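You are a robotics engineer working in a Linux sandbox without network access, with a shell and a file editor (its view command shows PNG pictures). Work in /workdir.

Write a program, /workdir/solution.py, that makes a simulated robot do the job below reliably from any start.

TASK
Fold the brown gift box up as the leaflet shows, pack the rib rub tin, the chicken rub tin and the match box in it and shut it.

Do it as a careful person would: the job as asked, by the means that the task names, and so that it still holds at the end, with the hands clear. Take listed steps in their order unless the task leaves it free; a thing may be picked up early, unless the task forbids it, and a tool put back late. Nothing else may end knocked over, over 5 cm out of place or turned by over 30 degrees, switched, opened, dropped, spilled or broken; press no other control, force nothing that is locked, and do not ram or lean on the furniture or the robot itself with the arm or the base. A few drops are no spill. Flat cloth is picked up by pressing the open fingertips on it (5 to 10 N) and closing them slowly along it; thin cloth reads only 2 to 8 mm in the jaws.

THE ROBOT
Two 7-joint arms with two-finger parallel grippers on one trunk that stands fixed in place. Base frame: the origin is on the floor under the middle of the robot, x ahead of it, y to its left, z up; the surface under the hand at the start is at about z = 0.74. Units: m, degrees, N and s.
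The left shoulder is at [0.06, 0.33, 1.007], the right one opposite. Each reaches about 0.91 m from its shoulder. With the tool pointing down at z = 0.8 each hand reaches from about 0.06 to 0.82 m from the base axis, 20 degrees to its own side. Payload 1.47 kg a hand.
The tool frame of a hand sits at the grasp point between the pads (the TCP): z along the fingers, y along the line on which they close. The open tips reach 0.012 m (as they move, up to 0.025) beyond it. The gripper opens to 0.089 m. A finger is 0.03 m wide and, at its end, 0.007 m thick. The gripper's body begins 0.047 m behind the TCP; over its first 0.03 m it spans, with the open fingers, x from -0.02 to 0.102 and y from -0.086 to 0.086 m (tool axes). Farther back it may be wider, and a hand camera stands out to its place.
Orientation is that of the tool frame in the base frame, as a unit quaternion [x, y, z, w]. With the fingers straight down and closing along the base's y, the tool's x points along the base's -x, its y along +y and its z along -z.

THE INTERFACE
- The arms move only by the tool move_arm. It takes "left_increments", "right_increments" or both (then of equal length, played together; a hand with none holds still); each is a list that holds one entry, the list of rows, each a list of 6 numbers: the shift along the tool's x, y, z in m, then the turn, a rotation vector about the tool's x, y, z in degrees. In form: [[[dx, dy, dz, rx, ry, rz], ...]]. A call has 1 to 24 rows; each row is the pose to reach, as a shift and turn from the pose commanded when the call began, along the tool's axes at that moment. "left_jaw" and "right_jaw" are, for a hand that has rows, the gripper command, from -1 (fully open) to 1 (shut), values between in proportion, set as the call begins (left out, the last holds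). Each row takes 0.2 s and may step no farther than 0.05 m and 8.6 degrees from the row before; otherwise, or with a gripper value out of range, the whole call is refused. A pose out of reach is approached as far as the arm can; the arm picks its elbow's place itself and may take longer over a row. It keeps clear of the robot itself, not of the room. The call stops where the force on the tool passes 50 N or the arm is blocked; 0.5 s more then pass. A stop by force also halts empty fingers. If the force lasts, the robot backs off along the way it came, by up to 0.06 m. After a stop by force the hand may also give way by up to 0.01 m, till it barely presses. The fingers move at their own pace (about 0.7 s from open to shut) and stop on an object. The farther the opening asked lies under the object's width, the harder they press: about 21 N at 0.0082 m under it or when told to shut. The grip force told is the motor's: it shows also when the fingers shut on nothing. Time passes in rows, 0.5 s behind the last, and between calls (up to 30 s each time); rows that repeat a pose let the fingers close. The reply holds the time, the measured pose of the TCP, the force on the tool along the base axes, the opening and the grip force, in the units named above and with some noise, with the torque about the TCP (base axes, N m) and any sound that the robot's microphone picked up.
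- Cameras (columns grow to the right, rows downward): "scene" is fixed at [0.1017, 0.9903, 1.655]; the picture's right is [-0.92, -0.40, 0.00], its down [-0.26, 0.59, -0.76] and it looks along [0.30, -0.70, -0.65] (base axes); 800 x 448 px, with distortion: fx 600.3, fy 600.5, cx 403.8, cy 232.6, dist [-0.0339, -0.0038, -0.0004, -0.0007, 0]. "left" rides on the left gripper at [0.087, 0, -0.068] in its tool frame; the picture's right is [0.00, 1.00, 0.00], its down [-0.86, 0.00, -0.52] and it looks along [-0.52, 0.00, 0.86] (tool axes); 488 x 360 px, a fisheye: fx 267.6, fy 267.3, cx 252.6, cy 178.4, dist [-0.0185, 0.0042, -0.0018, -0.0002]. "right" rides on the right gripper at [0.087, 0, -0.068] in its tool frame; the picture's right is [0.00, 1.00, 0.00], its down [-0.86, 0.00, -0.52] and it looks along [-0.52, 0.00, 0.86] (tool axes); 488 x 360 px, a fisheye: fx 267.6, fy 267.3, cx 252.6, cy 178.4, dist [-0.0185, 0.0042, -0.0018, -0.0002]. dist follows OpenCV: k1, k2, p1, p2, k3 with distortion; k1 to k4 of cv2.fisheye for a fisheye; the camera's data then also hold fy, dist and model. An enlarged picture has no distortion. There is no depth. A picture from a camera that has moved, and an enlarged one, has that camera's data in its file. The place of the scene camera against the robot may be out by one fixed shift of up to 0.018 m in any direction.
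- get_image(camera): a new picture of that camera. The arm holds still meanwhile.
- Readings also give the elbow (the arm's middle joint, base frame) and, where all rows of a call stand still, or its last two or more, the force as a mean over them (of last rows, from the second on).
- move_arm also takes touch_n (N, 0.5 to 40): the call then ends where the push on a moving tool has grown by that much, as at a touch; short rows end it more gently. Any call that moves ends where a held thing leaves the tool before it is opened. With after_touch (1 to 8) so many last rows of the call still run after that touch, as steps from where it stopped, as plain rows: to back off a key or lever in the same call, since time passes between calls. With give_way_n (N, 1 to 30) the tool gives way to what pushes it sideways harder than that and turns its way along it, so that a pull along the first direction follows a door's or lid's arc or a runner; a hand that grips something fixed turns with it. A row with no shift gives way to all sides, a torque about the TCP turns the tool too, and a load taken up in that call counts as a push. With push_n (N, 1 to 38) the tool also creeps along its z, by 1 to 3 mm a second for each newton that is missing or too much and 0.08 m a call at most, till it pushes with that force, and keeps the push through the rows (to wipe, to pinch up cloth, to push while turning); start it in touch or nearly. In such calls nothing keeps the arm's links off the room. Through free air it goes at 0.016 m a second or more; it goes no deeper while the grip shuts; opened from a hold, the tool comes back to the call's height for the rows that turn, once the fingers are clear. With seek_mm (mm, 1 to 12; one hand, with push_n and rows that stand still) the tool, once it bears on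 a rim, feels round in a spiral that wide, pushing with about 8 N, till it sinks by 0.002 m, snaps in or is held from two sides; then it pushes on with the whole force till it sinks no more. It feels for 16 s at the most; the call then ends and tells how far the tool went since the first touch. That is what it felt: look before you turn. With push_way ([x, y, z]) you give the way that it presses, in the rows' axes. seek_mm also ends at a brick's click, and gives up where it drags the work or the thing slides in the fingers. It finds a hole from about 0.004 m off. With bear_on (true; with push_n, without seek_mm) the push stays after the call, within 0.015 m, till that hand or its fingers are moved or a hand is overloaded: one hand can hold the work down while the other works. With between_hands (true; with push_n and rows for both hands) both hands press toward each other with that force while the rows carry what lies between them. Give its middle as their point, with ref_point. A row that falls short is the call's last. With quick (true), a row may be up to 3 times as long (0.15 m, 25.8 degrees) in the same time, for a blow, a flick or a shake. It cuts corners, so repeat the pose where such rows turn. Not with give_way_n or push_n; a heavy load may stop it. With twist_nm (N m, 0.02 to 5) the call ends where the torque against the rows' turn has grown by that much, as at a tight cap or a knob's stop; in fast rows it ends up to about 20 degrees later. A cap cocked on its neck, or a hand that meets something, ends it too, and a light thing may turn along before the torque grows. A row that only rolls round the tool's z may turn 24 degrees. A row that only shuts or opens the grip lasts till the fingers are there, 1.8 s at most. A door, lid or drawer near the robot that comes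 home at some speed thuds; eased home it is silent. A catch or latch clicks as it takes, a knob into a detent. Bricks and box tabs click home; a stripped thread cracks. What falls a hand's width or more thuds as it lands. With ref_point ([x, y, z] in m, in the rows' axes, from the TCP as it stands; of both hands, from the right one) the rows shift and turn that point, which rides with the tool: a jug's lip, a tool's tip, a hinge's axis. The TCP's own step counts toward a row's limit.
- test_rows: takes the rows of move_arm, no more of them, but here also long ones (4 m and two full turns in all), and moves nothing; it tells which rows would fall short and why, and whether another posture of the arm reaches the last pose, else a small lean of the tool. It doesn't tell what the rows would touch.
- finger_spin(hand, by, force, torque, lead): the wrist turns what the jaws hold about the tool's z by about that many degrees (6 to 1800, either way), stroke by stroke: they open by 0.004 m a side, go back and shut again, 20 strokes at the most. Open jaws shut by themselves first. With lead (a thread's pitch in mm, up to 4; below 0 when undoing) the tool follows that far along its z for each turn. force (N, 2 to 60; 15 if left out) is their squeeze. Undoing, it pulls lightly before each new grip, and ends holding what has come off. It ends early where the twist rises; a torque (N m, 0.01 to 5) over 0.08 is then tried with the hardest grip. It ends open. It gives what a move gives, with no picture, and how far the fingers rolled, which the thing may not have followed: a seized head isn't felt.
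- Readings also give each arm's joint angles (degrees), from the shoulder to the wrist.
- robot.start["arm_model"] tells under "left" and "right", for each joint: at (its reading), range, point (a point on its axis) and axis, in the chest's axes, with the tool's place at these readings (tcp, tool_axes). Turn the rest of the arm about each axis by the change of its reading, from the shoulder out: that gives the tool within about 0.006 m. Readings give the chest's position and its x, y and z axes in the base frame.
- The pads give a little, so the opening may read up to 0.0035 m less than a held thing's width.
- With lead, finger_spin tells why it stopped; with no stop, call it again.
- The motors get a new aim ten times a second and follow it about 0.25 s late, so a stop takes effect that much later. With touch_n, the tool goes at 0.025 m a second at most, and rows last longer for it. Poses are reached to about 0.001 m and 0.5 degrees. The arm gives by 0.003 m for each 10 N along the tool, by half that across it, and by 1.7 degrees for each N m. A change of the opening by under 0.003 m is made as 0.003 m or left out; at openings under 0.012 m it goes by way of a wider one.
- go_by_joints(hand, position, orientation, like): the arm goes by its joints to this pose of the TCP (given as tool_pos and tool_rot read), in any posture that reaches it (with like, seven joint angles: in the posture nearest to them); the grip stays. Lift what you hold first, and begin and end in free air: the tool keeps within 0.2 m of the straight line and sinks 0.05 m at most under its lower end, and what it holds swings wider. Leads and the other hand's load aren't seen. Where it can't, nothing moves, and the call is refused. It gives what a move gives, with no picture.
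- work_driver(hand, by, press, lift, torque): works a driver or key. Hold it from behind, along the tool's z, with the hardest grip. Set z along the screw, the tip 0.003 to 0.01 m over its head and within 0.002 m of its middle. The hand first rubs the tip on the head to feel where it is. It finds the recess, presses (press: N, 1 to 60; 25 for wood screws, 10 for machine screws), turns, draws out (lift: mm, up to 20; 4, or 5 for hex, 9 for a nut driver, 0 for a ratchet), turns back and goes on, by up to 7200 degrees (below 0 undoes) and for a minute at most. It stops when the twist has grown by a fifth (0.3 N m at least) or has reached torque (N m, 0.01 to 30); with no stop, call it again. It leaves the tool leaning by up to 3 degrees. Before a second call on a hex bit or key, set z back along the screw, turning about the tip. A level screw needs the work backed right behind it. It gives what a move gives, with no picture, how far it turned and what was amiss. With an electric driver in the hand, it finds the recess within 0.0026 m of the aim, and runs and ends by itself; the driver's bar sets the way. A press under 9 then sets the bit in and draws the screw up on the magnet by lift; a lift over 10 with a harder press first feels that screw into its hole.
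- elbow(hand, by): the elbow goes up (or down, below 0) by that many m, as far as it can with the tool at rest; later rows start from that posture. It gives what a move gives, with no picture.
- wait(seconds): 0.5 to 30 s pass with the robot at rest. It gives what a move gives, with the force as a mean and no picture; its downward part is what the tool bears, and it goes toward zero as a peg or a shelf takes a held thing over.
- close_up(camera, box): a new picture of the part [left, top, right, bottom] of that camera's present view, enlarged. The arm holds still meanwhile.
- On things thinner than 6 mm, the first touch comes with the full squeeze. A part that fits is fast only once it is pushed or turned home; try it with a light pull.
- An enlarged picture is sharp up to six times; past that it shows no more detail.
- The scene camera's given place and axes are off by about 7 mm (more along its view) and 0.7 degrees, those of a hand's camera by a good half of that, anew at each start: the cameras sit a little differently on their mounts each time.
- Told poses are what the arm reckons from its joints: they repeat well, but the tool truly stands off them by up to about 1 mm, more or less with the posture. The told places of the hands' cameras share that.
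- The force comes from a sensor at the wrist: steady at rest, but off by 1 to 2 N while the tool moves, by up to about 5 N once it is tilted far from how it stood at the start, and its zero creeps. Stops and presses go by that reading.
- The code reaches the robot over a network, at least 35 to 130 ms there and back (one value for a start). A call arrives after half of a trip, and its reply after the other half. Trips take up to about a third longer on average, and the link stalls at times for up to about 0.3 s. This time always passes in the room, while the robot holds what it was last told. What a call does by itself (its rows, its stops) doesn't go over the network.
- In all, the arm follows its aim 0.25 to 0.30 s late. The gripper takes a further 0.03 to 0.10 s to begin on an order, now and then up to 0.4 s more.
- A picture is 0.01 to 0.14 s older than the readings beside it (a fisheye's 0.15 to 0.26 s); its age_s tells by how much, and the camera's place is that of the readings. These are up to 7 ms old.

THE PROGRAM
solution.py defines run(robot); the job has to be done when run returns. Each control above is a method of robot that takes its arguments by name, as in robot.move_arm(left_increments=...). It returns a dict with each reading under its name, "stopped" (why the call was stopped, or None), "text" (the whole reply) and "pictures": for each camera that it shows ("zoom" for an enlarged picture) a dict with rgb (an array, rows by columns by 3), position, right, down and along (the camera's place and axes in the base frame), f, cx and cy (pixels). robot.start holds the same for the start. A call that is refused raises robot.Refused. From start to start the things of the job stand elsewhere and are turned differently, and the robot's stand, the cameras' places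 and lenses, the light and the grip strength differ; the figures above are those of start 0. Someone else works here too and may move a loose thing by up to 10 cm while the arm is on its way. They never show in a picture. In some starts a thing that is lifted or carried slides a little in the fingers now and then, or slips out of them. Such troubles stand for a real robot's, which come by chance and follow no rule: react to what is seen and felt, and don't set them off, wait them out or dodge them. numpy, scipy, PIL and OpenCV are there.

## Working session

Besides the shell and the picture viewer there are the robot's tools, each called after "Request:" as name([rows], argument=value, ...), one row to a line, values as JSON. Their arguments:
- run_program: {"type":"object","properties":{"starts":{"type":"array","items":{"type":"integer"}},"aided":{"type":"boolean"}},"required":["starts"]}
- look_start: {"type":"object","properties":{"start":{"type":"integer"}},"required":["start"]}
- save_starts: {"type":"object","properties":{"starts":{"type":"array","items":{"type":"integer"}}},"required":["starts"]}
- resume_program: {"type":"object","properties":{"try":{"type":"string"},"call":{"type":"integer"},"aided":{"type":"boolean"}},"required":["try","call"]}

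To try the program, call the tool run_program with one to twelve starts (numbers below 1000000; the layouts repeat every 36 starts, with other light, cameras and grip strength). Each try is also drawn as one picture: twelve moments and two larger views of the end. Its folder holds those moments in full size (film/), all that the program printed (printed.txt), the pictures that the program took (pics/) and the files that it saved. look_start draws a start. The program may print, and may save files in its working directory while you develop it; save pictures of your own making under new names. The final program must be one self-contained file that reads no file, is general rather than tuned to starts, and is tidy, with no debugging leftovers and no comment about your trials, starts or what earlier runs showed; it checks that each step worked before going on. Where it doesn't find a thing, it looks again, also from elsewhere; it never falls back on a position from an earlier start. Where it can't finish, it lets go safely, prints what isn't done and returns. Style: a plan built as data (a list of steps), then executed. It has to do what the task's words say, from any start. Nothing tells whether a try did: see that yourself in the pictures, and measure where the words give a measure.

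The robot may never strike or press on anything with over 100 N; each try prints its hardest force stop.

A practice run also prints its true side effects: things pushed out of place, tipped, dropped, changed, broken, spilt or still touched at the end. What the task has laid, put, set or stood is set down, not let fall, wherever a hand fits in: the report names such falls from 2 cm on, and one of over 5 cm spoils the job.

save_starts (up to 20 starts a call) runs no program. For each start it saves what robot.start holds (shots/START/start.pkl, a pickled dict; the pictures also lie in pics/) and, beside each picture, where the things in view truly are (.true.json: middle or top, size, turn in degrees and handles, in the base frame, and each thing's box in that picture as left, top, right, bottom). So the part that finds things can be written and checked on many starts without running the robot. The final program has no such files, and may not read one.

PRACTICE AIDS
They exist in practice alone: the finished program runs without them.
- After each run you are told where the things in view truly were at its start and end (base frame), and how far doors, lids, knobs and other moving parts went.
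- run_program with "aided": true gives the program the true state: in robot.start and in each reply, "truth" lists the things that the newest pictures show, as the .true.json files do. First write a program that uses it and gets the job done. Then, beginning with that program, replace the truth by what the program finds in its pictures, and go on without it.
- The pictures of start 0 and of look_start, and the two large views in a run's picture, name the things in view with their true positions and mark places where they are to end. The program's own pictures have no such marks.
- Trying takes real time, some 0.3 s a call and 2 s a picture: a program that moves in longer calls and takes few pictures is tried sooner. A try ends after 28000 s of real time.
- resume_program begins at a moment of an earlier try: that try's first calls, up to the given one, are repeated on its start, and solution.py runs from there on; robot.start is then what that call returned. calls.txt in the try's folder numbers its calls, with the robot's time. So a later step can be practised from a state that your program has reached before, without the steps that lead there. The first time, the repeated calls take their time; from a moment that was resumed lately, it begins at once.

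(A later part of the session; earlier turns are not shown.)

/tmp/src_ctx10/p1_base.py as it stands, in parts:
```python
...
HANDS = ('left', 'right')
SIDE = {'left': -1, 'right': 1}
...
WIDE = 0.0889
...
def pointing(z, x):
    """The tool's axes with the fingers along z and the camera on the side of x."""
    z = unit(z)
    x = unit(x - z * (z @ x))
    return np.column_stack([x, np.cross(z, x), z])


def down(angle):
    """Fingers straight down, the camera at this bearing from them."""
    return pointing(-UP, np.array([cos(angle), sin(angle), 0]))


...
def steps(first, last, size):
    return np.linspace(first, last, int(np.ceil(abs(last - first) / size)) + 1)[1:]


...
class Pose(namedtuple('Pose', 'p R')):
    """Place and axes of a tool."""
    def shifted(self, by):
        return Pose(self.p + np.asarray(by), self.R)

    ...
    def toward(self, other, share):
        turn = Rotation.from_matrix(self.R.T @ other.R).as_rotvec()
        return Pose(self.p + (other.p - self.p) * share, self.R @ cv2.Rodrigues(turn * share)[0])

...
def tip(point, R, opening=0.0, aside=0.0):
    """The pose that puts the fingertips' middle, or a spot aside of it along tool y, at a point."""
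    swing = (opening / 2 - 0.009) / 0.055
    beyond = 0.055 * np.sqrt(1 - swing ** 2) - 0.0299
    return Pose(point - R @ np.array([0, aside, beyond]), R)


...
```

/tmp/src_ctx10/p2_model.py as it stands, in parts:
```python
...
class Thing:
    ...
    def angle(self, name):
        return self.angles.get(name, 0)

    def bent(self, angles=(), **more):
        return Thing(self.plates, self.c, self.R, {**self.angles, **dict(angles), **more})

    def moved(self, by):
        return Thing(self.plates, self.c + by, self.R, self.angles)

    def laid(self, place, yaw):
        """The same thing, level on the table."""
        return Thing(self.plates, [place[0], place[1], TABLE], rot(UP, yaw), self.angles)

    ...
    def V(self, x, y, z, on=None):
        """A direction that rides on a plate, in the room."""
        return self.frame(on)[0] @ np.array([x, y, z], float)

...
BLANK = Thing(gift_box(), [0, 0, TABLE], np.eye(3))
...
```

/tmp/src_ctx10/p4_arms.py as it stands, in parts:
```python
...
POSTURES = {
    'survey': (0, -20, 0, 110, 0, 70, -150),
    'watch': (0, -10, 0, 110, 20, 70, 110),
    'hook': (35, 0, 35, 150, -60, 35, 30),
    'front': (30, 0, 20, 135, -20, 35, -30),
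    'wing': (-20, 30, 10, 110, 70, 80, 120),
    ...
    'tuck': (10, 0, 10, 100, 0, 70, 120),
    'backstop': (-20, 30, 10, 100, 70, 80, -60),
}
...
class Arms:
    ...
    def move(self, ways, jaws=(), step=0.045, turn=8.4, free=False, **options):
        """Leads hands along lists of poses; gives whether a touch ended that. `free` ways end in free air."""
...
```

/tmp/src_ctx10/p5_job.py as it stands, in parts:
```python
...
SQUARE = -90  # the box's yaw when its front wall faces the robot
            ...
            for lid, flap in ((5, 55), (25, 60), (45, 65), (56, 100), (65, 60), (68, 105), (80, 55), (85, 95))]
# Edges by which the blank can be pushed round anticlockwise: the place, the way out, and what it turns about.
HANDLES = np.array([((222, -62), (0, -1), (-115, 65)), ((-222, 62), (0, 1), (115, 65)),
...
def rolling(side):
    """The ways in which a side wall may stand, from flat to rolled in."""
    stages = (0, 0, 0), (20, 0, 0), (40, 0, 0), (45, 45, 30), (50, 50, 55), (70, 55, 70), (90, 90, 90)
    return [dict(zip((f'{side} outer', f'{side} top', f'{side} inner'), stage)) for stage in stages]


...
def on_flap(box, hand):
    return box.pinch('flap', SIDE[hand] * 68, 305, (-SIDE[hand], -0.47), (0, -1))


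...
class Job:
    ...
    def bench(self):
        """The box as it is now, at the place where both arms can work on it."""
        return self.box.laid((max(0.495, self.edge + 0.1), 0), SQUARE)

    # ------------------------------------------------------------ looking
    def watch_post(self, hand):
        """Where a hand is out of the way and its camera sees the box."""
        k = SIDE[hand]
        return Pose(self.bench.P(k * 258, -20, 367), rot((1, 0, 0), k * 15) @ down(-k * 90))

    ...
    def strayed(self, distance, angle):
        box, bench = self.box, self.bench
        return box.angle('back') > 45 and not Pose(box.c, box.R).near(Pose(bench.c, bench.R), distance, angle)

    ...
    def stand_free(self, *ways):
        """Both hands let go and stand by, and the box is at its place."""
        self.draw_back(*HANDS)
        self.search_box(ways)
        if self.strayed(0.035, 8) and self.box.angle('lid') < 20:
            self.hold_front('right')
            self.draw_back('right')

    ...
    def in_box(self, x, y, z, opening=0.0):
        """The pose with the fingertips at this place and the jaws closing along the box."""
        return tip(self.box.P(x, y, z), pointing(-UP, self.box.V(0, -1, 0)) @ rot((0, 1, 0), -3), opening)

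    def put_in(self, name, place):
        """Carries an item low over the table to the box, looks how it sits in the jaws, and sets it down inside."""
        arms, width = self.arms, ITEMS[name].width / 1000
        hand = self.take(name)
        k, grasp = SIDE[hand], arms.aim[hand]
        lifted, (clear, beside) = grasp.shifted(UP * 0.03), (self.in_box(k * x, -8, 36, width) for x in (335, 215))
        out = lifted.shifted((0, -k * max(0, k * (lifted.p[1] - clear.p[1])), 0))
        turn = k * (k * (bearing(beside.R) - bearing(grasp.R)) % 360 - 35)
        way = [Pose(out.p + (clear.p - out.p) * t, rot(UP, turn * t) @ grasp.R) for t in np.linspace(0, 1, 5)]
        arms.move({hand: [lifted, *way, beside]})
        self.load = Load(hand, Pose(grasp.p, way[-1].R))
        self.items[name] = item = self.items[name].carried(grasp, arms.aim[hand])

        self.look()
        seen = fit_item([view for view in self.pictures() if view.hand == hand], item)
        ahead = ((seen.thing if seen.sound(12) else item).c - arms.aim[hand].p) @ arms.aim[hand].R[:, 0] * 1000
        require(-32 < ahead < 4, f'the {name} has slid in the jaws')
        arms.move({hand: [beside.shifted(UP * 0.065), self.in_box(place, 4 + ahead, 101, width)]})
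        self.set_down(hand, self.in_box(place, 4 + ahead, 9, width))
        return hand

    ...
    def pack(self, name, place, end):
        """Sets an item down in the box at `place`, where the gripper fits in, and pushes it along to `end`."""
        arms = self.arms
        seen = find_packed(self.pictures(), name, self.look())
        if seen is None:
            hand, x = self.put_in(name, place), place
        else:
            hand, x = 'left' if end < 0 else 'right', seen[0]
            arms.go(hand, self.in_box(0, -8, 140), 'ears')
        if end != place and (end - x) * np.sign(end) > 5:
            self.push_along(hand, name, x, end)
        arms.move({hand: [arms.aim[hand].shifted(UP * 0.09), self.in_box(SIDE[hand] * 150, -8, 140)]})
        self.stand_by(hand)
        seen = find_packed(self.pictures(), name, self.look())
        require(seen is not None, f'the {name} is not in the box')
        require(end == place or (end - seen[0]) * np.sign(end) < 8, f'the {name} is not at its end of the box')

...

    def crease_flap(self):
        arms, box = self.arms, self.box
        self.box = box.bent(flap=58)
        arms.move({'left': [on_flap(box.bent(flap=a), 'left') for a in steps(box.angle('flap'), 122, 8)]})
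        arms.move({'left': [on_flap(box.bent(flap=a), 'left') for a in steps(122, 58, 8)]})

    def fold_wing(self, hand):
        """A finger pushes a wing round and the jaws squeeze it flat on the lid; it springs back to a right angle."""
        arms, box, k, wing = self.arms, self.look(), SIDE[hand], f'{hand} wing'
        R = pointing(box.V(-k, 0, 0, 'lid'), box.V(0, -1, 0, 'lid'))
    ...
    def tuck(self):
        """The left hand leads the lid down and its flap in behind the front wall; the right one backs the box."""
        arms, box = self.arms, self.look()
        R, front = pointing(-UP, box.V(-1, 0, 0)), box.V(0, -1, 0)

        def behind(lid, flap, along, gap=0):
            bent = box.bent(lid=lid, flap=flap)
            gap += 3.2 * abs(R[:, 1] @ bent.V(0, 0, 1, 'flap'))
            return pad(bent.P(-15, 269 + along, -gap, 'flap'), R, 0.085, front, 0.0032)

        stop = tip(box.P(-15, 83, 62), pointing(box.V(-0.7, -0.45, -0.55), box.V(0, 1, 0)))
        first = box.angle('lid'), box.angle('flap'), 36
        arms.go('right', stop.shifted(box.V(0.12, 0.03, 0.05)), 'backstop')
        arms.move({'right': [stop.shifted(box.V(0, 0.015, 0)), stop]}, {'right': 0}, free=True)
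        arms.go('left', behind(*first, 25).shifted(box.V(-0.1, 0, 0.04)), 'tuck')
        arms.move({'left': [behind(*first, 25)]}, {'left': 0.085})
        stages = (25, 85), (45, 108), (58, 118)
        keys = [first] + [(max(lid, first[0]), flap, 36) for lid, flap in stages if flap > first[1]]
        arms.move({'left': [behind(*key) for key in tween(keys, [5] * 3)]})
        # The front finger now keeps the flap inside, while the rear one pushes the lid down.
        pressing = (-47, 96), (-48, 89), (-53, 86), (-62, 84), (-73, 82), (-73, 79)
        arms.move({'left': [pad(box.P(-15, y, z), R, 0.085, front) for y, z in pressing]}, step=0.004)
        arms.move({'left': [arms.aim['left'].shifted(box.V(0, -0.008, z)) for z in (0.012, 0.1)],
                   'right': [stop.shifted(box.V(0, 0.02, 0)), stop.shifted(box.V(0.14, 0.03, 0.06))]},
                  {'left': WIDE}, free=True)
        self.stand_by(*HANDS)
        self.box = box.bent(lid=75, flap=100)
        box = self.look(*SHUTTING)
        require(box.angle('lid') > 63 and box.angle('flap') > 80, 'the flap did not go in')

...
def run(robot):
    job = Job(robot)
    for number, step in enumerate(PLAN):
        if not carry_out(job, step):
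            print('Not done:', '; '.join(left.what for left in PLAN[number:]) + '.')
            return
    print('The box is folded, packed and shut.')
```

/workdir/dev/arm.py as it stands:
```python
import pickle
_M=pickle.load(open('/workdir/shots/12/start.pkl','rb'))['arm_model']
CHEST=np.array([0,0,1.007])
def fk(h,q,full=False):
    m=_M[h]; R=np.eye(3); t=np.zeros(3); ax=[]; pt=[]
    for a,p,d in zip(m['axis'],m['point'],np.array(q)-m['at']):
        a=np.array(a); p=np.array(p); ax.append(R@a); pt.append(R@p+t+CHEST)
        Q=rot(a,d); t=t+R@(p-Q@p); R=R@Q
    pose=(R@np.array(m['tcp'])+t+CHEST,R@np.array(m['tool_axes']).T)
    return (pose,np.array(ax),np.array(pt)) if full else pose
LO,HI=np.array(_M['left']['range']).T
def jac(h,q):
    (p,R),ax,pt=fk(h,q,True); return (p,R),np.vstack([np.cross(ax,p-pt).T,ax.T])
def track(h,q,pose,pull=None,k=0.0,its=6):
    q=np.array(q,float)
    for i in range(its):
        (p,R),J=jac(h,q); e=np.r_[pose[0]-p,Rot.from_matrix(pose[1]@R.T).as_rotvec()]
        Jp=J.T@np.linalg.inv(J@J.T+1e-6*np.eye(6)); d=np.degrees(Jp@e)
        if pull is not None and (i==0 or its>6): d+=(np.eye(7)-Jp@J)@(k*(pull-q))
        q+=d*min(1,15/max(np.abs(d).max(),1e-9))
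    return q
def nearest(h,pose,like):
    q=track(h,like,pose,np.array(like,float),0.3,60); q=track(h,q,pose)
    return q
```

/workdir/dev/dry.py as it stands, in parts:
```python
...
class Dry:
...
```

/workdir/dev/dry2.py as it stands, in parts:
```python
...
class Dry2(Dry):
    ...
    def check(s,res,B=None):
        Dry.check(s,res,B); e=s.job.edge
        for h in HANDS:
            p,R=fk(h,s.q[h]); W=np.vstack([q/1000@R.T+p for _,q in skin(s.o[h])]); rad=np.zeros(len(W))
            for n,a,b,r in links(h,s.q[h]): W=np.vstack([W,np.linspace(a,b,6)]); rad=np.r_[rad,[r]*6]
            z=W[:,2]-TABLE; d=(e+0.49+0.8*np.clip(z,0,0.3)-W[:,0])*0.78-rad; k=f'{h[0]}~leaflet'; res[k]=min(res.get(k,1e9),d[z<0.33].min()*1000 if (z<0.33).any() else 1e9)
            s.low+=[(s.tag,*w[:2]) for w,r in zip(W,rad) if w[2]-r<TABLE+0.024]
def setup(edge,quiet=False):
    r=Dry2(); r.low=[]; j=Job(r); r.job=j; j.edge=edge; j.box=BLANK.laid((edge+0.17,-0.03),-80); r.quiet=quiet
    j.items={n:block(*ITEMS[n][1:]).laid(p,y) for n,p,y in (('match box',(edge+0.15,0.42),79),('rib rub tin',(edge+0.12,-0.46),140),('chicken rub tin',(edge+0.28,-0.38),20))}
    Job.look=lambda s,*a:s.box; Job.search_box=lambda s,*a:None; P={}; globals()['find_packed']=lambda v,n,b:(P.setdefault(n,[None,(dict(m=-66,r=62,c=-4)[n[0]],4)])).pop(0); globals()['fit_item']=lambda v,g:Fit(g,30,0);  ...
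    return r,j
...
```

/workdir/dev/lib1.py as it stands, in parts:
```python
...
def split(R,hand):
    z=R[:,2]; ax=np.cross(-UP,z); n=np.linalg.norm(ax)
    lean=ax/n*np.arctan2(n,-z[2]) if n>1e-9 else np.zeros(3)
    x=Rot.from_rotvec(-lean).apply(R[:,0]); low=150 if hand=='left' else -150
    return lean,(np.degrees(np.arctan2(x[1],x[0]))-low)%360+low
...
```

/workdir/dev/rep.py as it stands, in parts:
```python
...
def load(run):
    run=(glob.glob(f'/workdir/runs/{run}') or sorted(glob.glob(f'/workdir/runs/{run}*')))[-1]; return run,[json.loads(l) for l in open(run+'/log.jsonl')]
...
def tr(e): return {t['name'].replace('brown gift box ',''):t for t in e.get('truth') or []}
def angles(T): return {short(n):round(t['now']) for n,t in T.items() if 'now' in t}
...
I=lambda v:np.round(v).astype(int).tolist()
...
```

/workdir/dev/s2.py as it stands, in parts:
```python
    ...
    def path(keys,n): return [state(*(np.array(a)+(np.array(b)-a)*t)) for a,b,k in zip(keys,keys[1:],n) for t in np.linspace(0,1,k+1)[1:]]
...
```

```bash
cd /workdir && cat > /tmp/gj.py <<'E'
"""go_by_joints calls during which the box moved."""
import sys,glob; sys.path.insert(0,'/workdir/dev')
from rep import *
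for d in sorted(sum([glob.glob(f'/workdir/runs/{r}_*') for r in sys.argv[1:]],[])):
    try: run,L=load(d.split('/')[-1])
    except Exception as x: continue
    T={}; step=0; prev=None
    for e in L:
        if e['kind']=='step': step=e['step']
        if e['kind']!='call': continue
        now=tr(e)
        if e['call']=='go_by_joints' and 'brown gift box' in now and 'brown gift box' in T and prev and 'brown gift box' in tr(prev):
            dc=(np.array(now['brown gift box']['centre'])-T['brown gift box']['centre'])*1000
            A,B=angles(tr(prev)),angles(now); ch={k:(A[k],B[k]) for k in B if k in A and abs(A[k]-B[k])>3}
            if np.abs(dc).max()>1.5 or ch or e['r']['stopped']: print(run[-12:],step,e['n'],e['at'][:2],e['args']['hand'],I(dc),ch,(e['r']['stopped'] or '')[:60])
        T.update(now); prev=e if now else prev
E
python3 /tmp/gj.py 051 053 | cut -c1-200 | awk '{k=$2" "$4; c[k]++; if(c[k]<=4) print} END{for(k in c) print k, c[k]}'
```

```text
051_start110 5 126 ['fold_ear:1129'] left [0, 2, 1] {} 
051_start112 11 255 ['stand_by:810', 'pack:1351'] right [3, -3, 0] {} 
051_start119 14 267 ['fold_wing:1374'] right [-2, 0, 0] {} 
053_start121 12 264 ['stand_by:810', 'pack:1352'] right [9, -5, 0] {} 
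053_start125 11 236 ['stand_by:810', 'pack:1352'] right [8, -5, 0] {} 
053_start125 16 302 ['tuck:1396'] right [0, 2, 0] {} stopped (right hand): the force on the tool passed its limit
053_start128 11 243 ['stand_by:810', 'pack:1352'] right [8, -6, 0] {} 
053_start133 12 297 ['stand_by:810', 'pack:1352'] right [2, -1, 0] {} 
053_start134 12 264 ['stand_by:810', 'pack:1352'] right [8, -4, 0] {} 
12 ['stand_by:810', 3
16 ['tuck:1396'] 1
5 ['fold_ear:1129'] 1
11 ['stand_by:810', 3
14 ['fold_wing:1374'] 1
```

```bash
cd /workdir && cat > /tmp/bs2.py <<'E'
import sys; sys.argv=['x']
__name__='m'
exec(open('/workdir/dev/dry2.py').read())
r,j=setup(0.3,True)
done={**rolling('left')[-1],**rolling('right')[-1],**{f'{h} {w} ear':90 for h in HANDS for w in('front','back')},'front':90,'back':90,'lid':2,'flap':50,'left wing':86,'right wing':86}
h='right'
def ev(box,poses,like):
    j.box=box; q0=nearest(h,j.watch_post(h),POSTURES['watch']); r.q['left']=nearest('left',j.watch_post('left'),POSTURES['watch'])
    q=nearest(h,poses[0],like); res={}; r.o[h]=0.03; r.show=150
    for t in np.linspace(0,1,10)[1:]:
        r.q[h]=q0+(q-q0)*t; Dry.check(r,res,box)
    go=min(((d,k) for k,d in res.items() if any(w in k for w in('lid','flap','wing'))),default=(150,''))
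    qs=[q]; res={}; r.o[h]=0.003; err=0
    for a,b in zip(poses,poses[1:]):
        for t in np.linspace(0,1,5)[1:]:
            P=a.toward(b,t); q=track(h,q,P); qs.append(q); r.q[h]=q; Dry.check(r,res,box); err=max(err,np.linalg.norm(fk(h,q)[0]-P.p))
    mv=min(((d,k) for k,d in res.items() if any(w in k for w in('lid','flap','wing')) and 'tip' not in k),default=(150,''))
    qs=np.array(qs)
    return f'go {go[0]:.0f} {go[1]:18s} mv {mv[0]:.0f} {mv[1]:14s} q0 {np.round(qs[0]).astype(int).tolist()} end {np.round(qs[-1]).astype(int).tolist()} J4min {qs[:,3].min():.0f} J6max {qs[:,5].max():.0f} err {err*1000:.0f}'
for x,yaw in ((0.495,-90),(0.522,-85),(0.535,-83)):
    box=BLANK.laid((x,0),yaw).bent(done); print(x,yaw)
    stop=tip(box.P(-15,83,62),pointing(box.V(-0.7,-0.45,-0.55),box.V(0,1,0)))
    print('  old',ev(box,[stop.shifted(box.V(.12,.03,.05)),stop.shifted(box.V(0,.015,0)),stop],POSTURES['backstop']))
    for d in ((-0.7,-0.45,-0.55),(-0.75,-0.4,-0.55),(-0.8,-0.35,-0.5)):
        stop=tip(box.P(-15,83,62),pointing(box.V(*d),box.V(0,1,0)))
        A=tip(box.P(190,110,130),pointing(box.V(-0.6,0,-0.8),box.V(0,1,0)))
        B=tip(box.P(70,110,80),pointing(box.V(-0.75,-0.2,-0.6),box.V(0,1,0)))
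        print('  ',d,ev(box,[A,B,stop.shifted(box.V(0,.015,0)),stop],POSTURES['backstop']))
E
python3 /tmp/bs2.py
```

```text
0.495 -90
  old go 60 r:link~right wing  mv 20 r:block~right wing q0 [1, 54, 2, 64, 45, 96, -20] end [11, 56, 5, 70, 49, 82, -19] J4min 64 J6max 96 err 0
   (-0.7, -0.45, -0.55) go 97 r:link~lid         mv 20 r:block~right wing q0 [-2, 22, 3, 106, 43, 59, -25] end [6, 56, 13, 71, 43, 79, -16] J4min 65 J6max 82 err 0
   (-0.75, -0.4, -0.55) go 97 r:link~lid         mv 11 r:block~lid    q0 [-2, 22, 3, 106, 43, 59, -25] end [5, 53, 13, 78, 47, 74, -20] J4min 72 J6max 76 err 0
   (-0.8, -0.35, -0.5) go 97 r:link~lid         mv 4 r:block~lid    q0 [-2, 22, 3, 106, 43, 59, -25] end [3, 51, 15, 83, 51, 71, -26] J4min 78 J6max 73 err 0
0.522 -85
  old go 54 r:link~lid         mv 20 r:block~right wing q0 [1, 83, 9, 14, 40, 113, -6] end [14, 96, 30, -2, 23, 108, 2] J4min -2 J6max 113 err 8
   (-0.7, -0.45, -0.55) go 97 r:link~lid         mv 20 r:block~right wing q0 [1, 32, -1, 90, 41, 67, -24] end [14, 70, -1, 45, 51, 95, -14] J4min 22 J6max 99 err 0
   (-0.75, -0.4, -0.55) go 97 r:link~lid         mv 11 r:block~lid    q0 [1, 32, -1, 90, 41, 67, -24] end [9, 64, 10, 57, 44, 85, -17] J4min 48 J6max 88 err 0
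   (-0.8, -0.35, -0.5) go 97 r:link~lid         mv 4 r:block~lid    q0 [1, 32, -1, 90, 41, 67, -24] end [7, 61, 12, 64, 48, 81, -22] J4min 57 J6max 83 err 0
0.535 -83
  old go 42 r:link~right wing  mv 12 r:block~right wing q0 [0, 84, 19, 12, 28, 114, -6] end [10, 91, 46, 11, 5, 103, 1] J4min 11 J6max 114 err 35
   (-0.7, -0.45, -0.55) go 97 r:link~lid         mv 15 r:block~right wing q0 [2, 37, -2, 82, 41, 71, -24] end [6, 86, 45, 23, 7, 98, 0] J4min 20 J6max 100 err 20
   (-0.75, -0.4, -0.55) go 97 r:link~lid         mv 11 r:block~lid    q0 [2, 37, -2, 82, 41, 71, -24] end [13, 95, 28, 0, 26, 105, -1] J4min 0 J6max 105 err 4
   (-0.8, -0.35, -0.5) go 97 r:link~lid         mv 4 r:block~lid    q0 [2, 37, -2, 82, 41, 71, -24] end [8, 67, 10, 53, 47, 86, -20] J4min 42 J6max 89 err 0
```

```bash
cd /workdir && cp -r src /tmp/src_ctx11a && python3 - <<'E'
p='src/p5_job.py'; s=open(p).read()
def sub(a,b):
    global s
    assert s.count(a)==1,(s.count(a),a); s=s.replace(a,b)
sub('''        """The box as it is now, at the place where both arms can work on it."""
        return self.box.laid((max(0.495, self.edge + 0.1), 0), SQUARE)
''','''        """The box as it is now, at the place where both arms can work on it; that is nearer for shutting it."""
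        nearer = 0.018 * (self.box.angle('flap') > 30)
        return self.box.laid((max(0.495, self.edge + 0.1) - nearer, 0), SQUARE)
''')
sub('''        if self.strayed(0.035, 8) and''','''        if self.strayed(0.025, 6) and''')
sub('''        else:
            hand, x = 'left' if end < 0 else 'right', seen[0]
            arms.go(hand, self.in_box(0, -8, 140), 'ears')
''','''        else:
            hand, x = 'left' if end < 0 else 'right', seen[0]
            arms.go(hand, self.in_box(SIDE[hand] * 240, -20, 300), 'ears')
            arms.move({hand: [self.in_box(x, 1, 130)]})
''')
sub('''self.in_box(SIDE[hand] * 150, -8, 140)]})''','''self.in_box(SIDE[hand] * 240, -20, 300)]})''')
sub('''    def crease_flap(self):
        arms, box = self.arms, self.box
        self.box = box.bent(flap=58)
        arms.move({'left': [on_flap(box.bent(flap=a), 'left') for a in steps(box.angle('flap'), 122, 8)]})
        arms.move({'left': [on_flap(box.bent(flap=a), 'left') for a in steps(122, 58, 8)]})
''','''    def crease_flap(self):
        """Bends the flap far over and back, and draws the box nearer by it; the box lags behind as its lid yields."""
        arms, box = self.arms, self.box
        self.box = box.bent(flap=58)
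        angles = *steps(box.angle('flap'), 122, 8), *steps(122, 58, 8)
        arms.move({'left': [on_flap(box.bent(flap=angle), 'left') for angle in angles]})
        arms.move({'left': [on_flap(self.bench.moved((-0.018, 0, 0)), 'left')]}, step=0.008, turn=2)
        self.box = self.bench
''')
sub('''        stop = tip(box.P(-15, 83, 62), pointing(box.V(-0.7, -0.45, -0.55), box.V(0, 1, 0)))
        first = box.angle('lid'), box.angle('flap'), 36
        arms.go('right', stop.shifted(box.V(0.12, 0.03, 0.05)), 'backstop')
        arms.move({'right': [stop.shifted(box.V(0, 0.015, 0)), stop]}, {'right': 0}, free=True)
''','''        backing = [tip(box.P(*place), pointing(box.V(*way), box.V(0, 1, 0))) for place, way in BACKSTOP]
        first = box.angle('lid'), box.angle('flap'), 36
        arms.go('right', backing[0], 'backstop')
        arms.move({'right': backing[1:]}, {'right': 0}, free=True)
''')
sub('''                   'right': [stop.shifted(box.V(0, 0.02, 0)), stop.shifted(box.V(0.14, 0.03, 0.06))]},
                  {'left': WIDE}, free=True)
''','''                   'right': backing[-2::-1]}, {'left': WIDE}, free=True)
''')
sub('''# Edges by which the blank''','''# The way of the fingers that back the box while it is shut: the places of their tips and where they point.
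BACKSTOP = (((190, 110, 130), (-6, 0, -8)), ((70, 110, 80), (-15, -4, -12)),
            ((-15, 98, 62), (-15, -8, -11)), ((-15, 83, 62), (-15, -8, -11)))
# Edges by which the blank''')
open(p,'w').write(s)
p='src/p4_arms.py'; s=open(p).read()
sub("'backstop': (-20, 30, 10, 100, 70, 80, -60)","'backstop': (-10, 20, 10, 110, 50, 60, -30)")
open(p,'w').write(s)
E
for e in 0.3 0.42; do python3 dev/dry2.py $e 10 18 | cut -c1-190 | grep -vE "take|reach_for|set_down|push_along|put_in" ; done
```

```text
## 10 pack the match box
  266 draw_back:192 l[29, 10, 1, 135, -3, 33, 33] r[30, 11, 1, 135, -3, 32, 33] 
  268 draw_back:195 l[21, -15, -9, 137, -4, 56, 15] r[21, -15, -9, 137, -4, 54, 15] 
  270 stand_by:126 watch l[2, -12, -1, 108, 15, 84, 90] 
  272 stand_by:126 watch r[2, -12, -1, 108, 15, 84, 90] 
  297 pack:668     l[9, -13, 3, 116, 0, 75, -168] !J7:7 
  303 stand_by:126 watch l[2, -12, -1, 108, 15, 84, 90] 
## 11 pack the rib rub tin
  328 pack:668     r[28, -14, -14, 116, -4, 75, -164] !J7:11 
  334 stand_by:126 watch r[2, -12, -1, 108, 15, 84, 90] 
## 12 pack the chicken rub tin
  355 pack:668     r[-13, -15, 23, 116, 5, 75, -172] !J7:3 
  361 stand_by:126 watch r[2, -12, -1, 108, 15, 84, 90] 
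## 13 crease the tuck flap
  371 crease_flap:681 l[-7, 2, 15, 139, 105, 61, -22] 
  372 crease_flap:682 l[-7, -5, 15, 146, 107, 62, -23] 
## 14 fold the lid's right wing
  374 fold_wing:695 lid r[-36, 40, 18, 106, 66, 95, 37] 
  375 fold_wing:696 r[-25, 48, 22, 100, 72, 83, 38] 
  378 fold_wing:697 r[-23, 40, 26, 113, 79, 77, 31] 
  379 fold_wing:698 r[-24, 39, 26, 116, 80, 77, 30] 
  382 fold_wing:699 r[-32, 41, 20, 111, 70, 87, 32] 
  383 draw_back:195 r[-38, 35, 17, 107, 65, 97, 39] 
  385 stand_by:126 watch r[3, -15, -1, 111, 15, 84, 90] 
## 15 fold the lid's left wing
  391 draw_back:192 l[-7, -5, 15, 146, 107, 62, -23] 
  392 draw_back:195 l[-21, -17, -2, 146, 78, 83, -9] 
  395 stand_by:126 watch l[3, -15, -1, 111, 15, 84, 90] 
  397 fold_wing:695 lid l[-36, 40, 18, 106, 66, 95, 37] 
  398 fold_wing:696 l[-25, 47, 22, 100, 72, 83, 38] 
  401 fold_wing:697 l[-23, 40, 26, 114, 79, 77, 31] 
  402 fold_wing:698 l[-24, 39, 26, 116, 80, 77, 30] 
  405 fold_wing:699 l[-32, 40, 20, 111, 70, 87, 32] 
  406 draw_back:195 l[-38, 35, 17, 107, 65, 97, 39] 
  408 stand_by:126 watch l[3, -15, -1, 111, 15, 84, 90] 
## 16 tuck the flap in
  408 draw_back:192 r[-9, -1, 17, 143, 106, 62, -22] 
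  410 draw_back:195 r[-23, -14, 0, 143, 80, 82, -9] 
  413 stand_by:126 watch r[3, -15, -1, 111, 15, 84, 90] 
  416 tuck:716 backstop r[-7, 19, 8, 111, 42, 57, -25] 
  418 tuck:717     r[2, 50, 18, 84, 45, 71, -21] 
  419 tuck:718 tuck l[13, 16, 12, 85, -3, 79, 115] 
  420 tuck:719     l[21, 26, 14, 77, -6, 77, 125] 
  424 tuck:722     l[23, 17, 16, 114, -6, 49, 132] 
  427 tuck:725     l[24, 16, 16, 121, -7, 44, 134] 
  429 tuck:726     l[23, 7, 17, 115, -2, 59, 131] r[-7, 19, 9, 111, 42, 57, -25] 
  430 stand_by:126 watch l[3, -15, -1, 111, 15, 84, 90] l:link~flap=4
  433 stand_by:126 watch r[3, -15, -1, 111, 15, 84, 90] 
## 17 press the lid shut
  435 press_lid:739 tuck l[22, 6, 20, 114, -3, 60, 134] 
  436 press_lid:740 l[23, 10, 20, 118, -4, 54, 135] 
  440 press_lid:741 l[24, 16, 19, 121, -7, 44, 137] 
  440 draw_back:192 l[24, 16, 19, 121, -7, 44, 137] 
  442 draw_back:195 l[14, -12, 11, 127, 3, 64, 114] 
  443 stand_by:126 watch l[3, -15, -1, 111, 15, 84, 90] 
time 443.3674661069781
## 10 pack the match box
  248 draw_back:192 l[32, 14, -3, 130, -1, 34, 30] r[32, 15, -3, 130, -1, 33, 30] 
  250 draw_back:195 l[24, -10, -12, 132, -3, 55, 14] r[24, -10, -12, 133, -3, 54, 14] 
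  252 stand_by:126 watch l[2, -7, 0, 103, 15, 84, 90] 
  255 stand_by:126 watch r[2, -7, 0, 103, 15, 84, 90] 
  279 pack:668     l[-10, -9, 20, 111, 3, 75, -171] !J7:4 
  285 stand_by:126 watch l[2, -7, 0, 103, 15, 84, 90] 
## 11 pack the rib rub tin
  310 pack:668     r[0, -9, 11, 111, 1, 75, -169] !J7:6 
  316 stand_by:126 watch r[2, -7, 0, 103, 15, 84, 90] 
## 12 pack the chicken rub tin
  337 pack:668     r[-21, -10, 30, 111, 5, 75, -172] !J7:3 
  343 stand_by:126 watch r[2, -7, 0, 103, 15, 84, 90] 
## 13 crease the tuck flap
  353 crease_flap:681 l[-7, 6, 14, 134, 104, 60, -21] 
  354 crease_flap:682 l[-7, 0, 15, 141, 106, 61, -22] 
## 14 fold the lid's right wing
  356 fold_wing:695 lid r[-35, 43, 18, 100, 66, 94, 40] 
  358 fold_wing:696 r[-24, 51, 22, 93, 72, 83, 41] 
  360 fold_wing:697 r[-22, 44, 26, 108, 78, 77, 33] 
  362 fold_wing:698 r[-23, 42, 26, 110, 79, 77, 32] 
  364 fold_wing:699 r[-30, 44, 20, 105, 70, 87, 35] 
  365 draw_back:195 r[-37, 39, 18, 101, 66, 97, 42] 
  367 stand_by:126 watch r[2, -11, -1, 107, 15, 84, 90] 
## 15 fold the lid's left wing
  373 draw_back:192 l[-7, 0, 15, 141, 106, 61, -22] 
  375 draw_back:195 l[-21, -12, -1, 142, 80, 81, -9] 
  377 stand_by:126 watch l[2, -11, -1, 107, 15, 84, 90] 
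  379 fold_wing:695 lid l[-35, 43, 18, 100, 66, 94, 40] 
  380 fold_wing:696 l[-24, 51, 22, 93, 72, 83, 41] 
  383 fold_wing:697 l[-22, 44, 26, 108, 78, 77, 33] 
  384 fold_wing:698 l[-23, 42, 26, 110, 79, 77, 32] 
  387 fold_wing:699 l[-30, 44, 20, 106, 70, 87, 35] 
  388 draw_back:195 l[-37, 39, 18, 102, 66, 97, 42] 
  390 stand_by:126 watch l[2, -11, -1, 107, 15, 84, 90] 
## 16 tuck the flap in
  391 draw_back:192 r[-8, 3, 16, 138, 105, 61, -22] 
  392 draw_back:195 r[-22, -9, 2, 138, 81, 81, -9] 
  395 stand_by:126 watch r[2, -11, -1, 107, 15, 84, 90] 
  398 tuck:716 backstop r[-6, 24, 8, 105, 41, 59, -23] 
  400 tuck:717     r[3, 55, 17, 75, 43, 74, -18] 
  401 tuck:718 tuck l[13, 21, 11, 78, -4, 81, 114] 
  402 tuck:719     l[22, 32, 13, 69, -7, 80, 124] 
  406 tuck:722     l[23, 20, 14, 109, -6, 51, 130] 
  409 tuck:725     l[24, 20, 15, 116, -7, 45, 132] 
  411 tuck:726     l[23, 10, 16, 111, -3, 60, 130] r[-6, 24, 8, 105, 41, 59, -23] 
  413 stand_by:126 watch l[2, -11, -1, 107, 15, 84, 90] l:link~flap=4
  416 stand_by:126 watch r[2, -11, -1, 107, 15, 84, 90] 
## 17 press the lid shut
  417 press_lid:739 tuck l[22, 10, 19, 109, -4, 61, 133] 
  419 press_lid:740 l[23, 13, 18, 113, -5, 55, 134] 
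  422 press_lid:741 l[24, 19, 17, 117, -8, 46, 135] 
  423 draw_back:192 l[24, 19, 17, 117, -8, 46, 135] 
  424 draw_back:195 l[13, -7, 11, 123, 2, 64, 113] 
  426 stand_by:126 watch l[2, -11, -1, 107, 15, 84, 90] 
time 425.5145799915586
```

```bash
cd /workdir && python3 - <<'E'
p='src/p5_job.py'; s=open(p).read()
def sub(a,b):
    global s
    assert s.count(a)==1,(s.count(a),a); s=s.replace(a,b)
sub('''arms.go(hand, self.in_box(SIDE[hand] * 240, -20, 300), 'ears')''','''arms.go(hand, self.aloft(hand), 'ears')''')
sub('''self.in_box(SIDE[hand] * 240, -20, 300)]})''','''self.aloft(hand)]})''')
sub('''    def put_in(self, name, place):''','''    def aloft(self, hand):
        """Where a hand that works in the box can turn round without its camera meeting the lid."""
        return Pose(self.box.P(SIDE[hand] * 240, -20, 310), down(180 - SIDE[hand] * 35))

    def put_in(self, name, place):''')
open(p,'w').write(s)
E
python3 dev/dry2.py 0.3 10 13 | cut -c1-190 | grep -E "pack:|stand_by"; python3 dev/build.py; cat dev/build.py | head -30
```

```text
  270 stand_by:126 watch l[2, -12, -1, 108, 15, 84, 90] 
  272 stand_by:126 watch r[2, -12, -1, 108, 15, 84, 90] 
  297 pack:672     l[9, -11, 3, 115, 1, 76, -133] 
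  302 stand_by:126 watch l[2, -12, -1, 108, 15, 84, 90] 
  327 pack:672     r[28, -11, -14, 115, -3, 76, -130] 
  333 stand_by:126 watch r[2, -12, -1, 108, 15, 84, 90] 
  354 pack:672     r[-13, -12, 23, 115, 5, 76, -137] 
  359 stand_by:126 watch r[2, -12, -1, 108, 15, 84, 90] 
1553 lines
"""build.py [final] [stop=N] [from=RUN:STEP] [extra=file]"""
import sys,json,glob
A=dict(a.split('=') if '=' in a else (a,1) for a in sys.argv[1:])
src=''.join(open(f).read() for f in sorted(glob.glob('/workdir/src/p*.py')))
if 'final' not in A:
    d=open('/workdir/dev/dbg.py').read()
    if 'stop' in A: d=d.replace('STOP = 99',f"STOP = {A['stop']}")
    if 'from' in A:
        run,step=A['from'].split(':'); run=sorted(glob.glob(f'/workdir/runs/{run}*'))[-1]
        S=[e for e in map(json.loads,open(run+'/log.jsonl')) if e['kind']=='step' and e['step']==int(step)][0]
        d=d.replace('RESUME = None','RESUME = '+repr(S)); print(run,'call',S['n'],S['what'])
    src+=d
    if 'extra' in A: src+=open(A['extra']).read()
compile(src,'solution.py','exec'); open('/workdir/solution.py','w').write(src); print(len(src.split('\n')),'lines')
```

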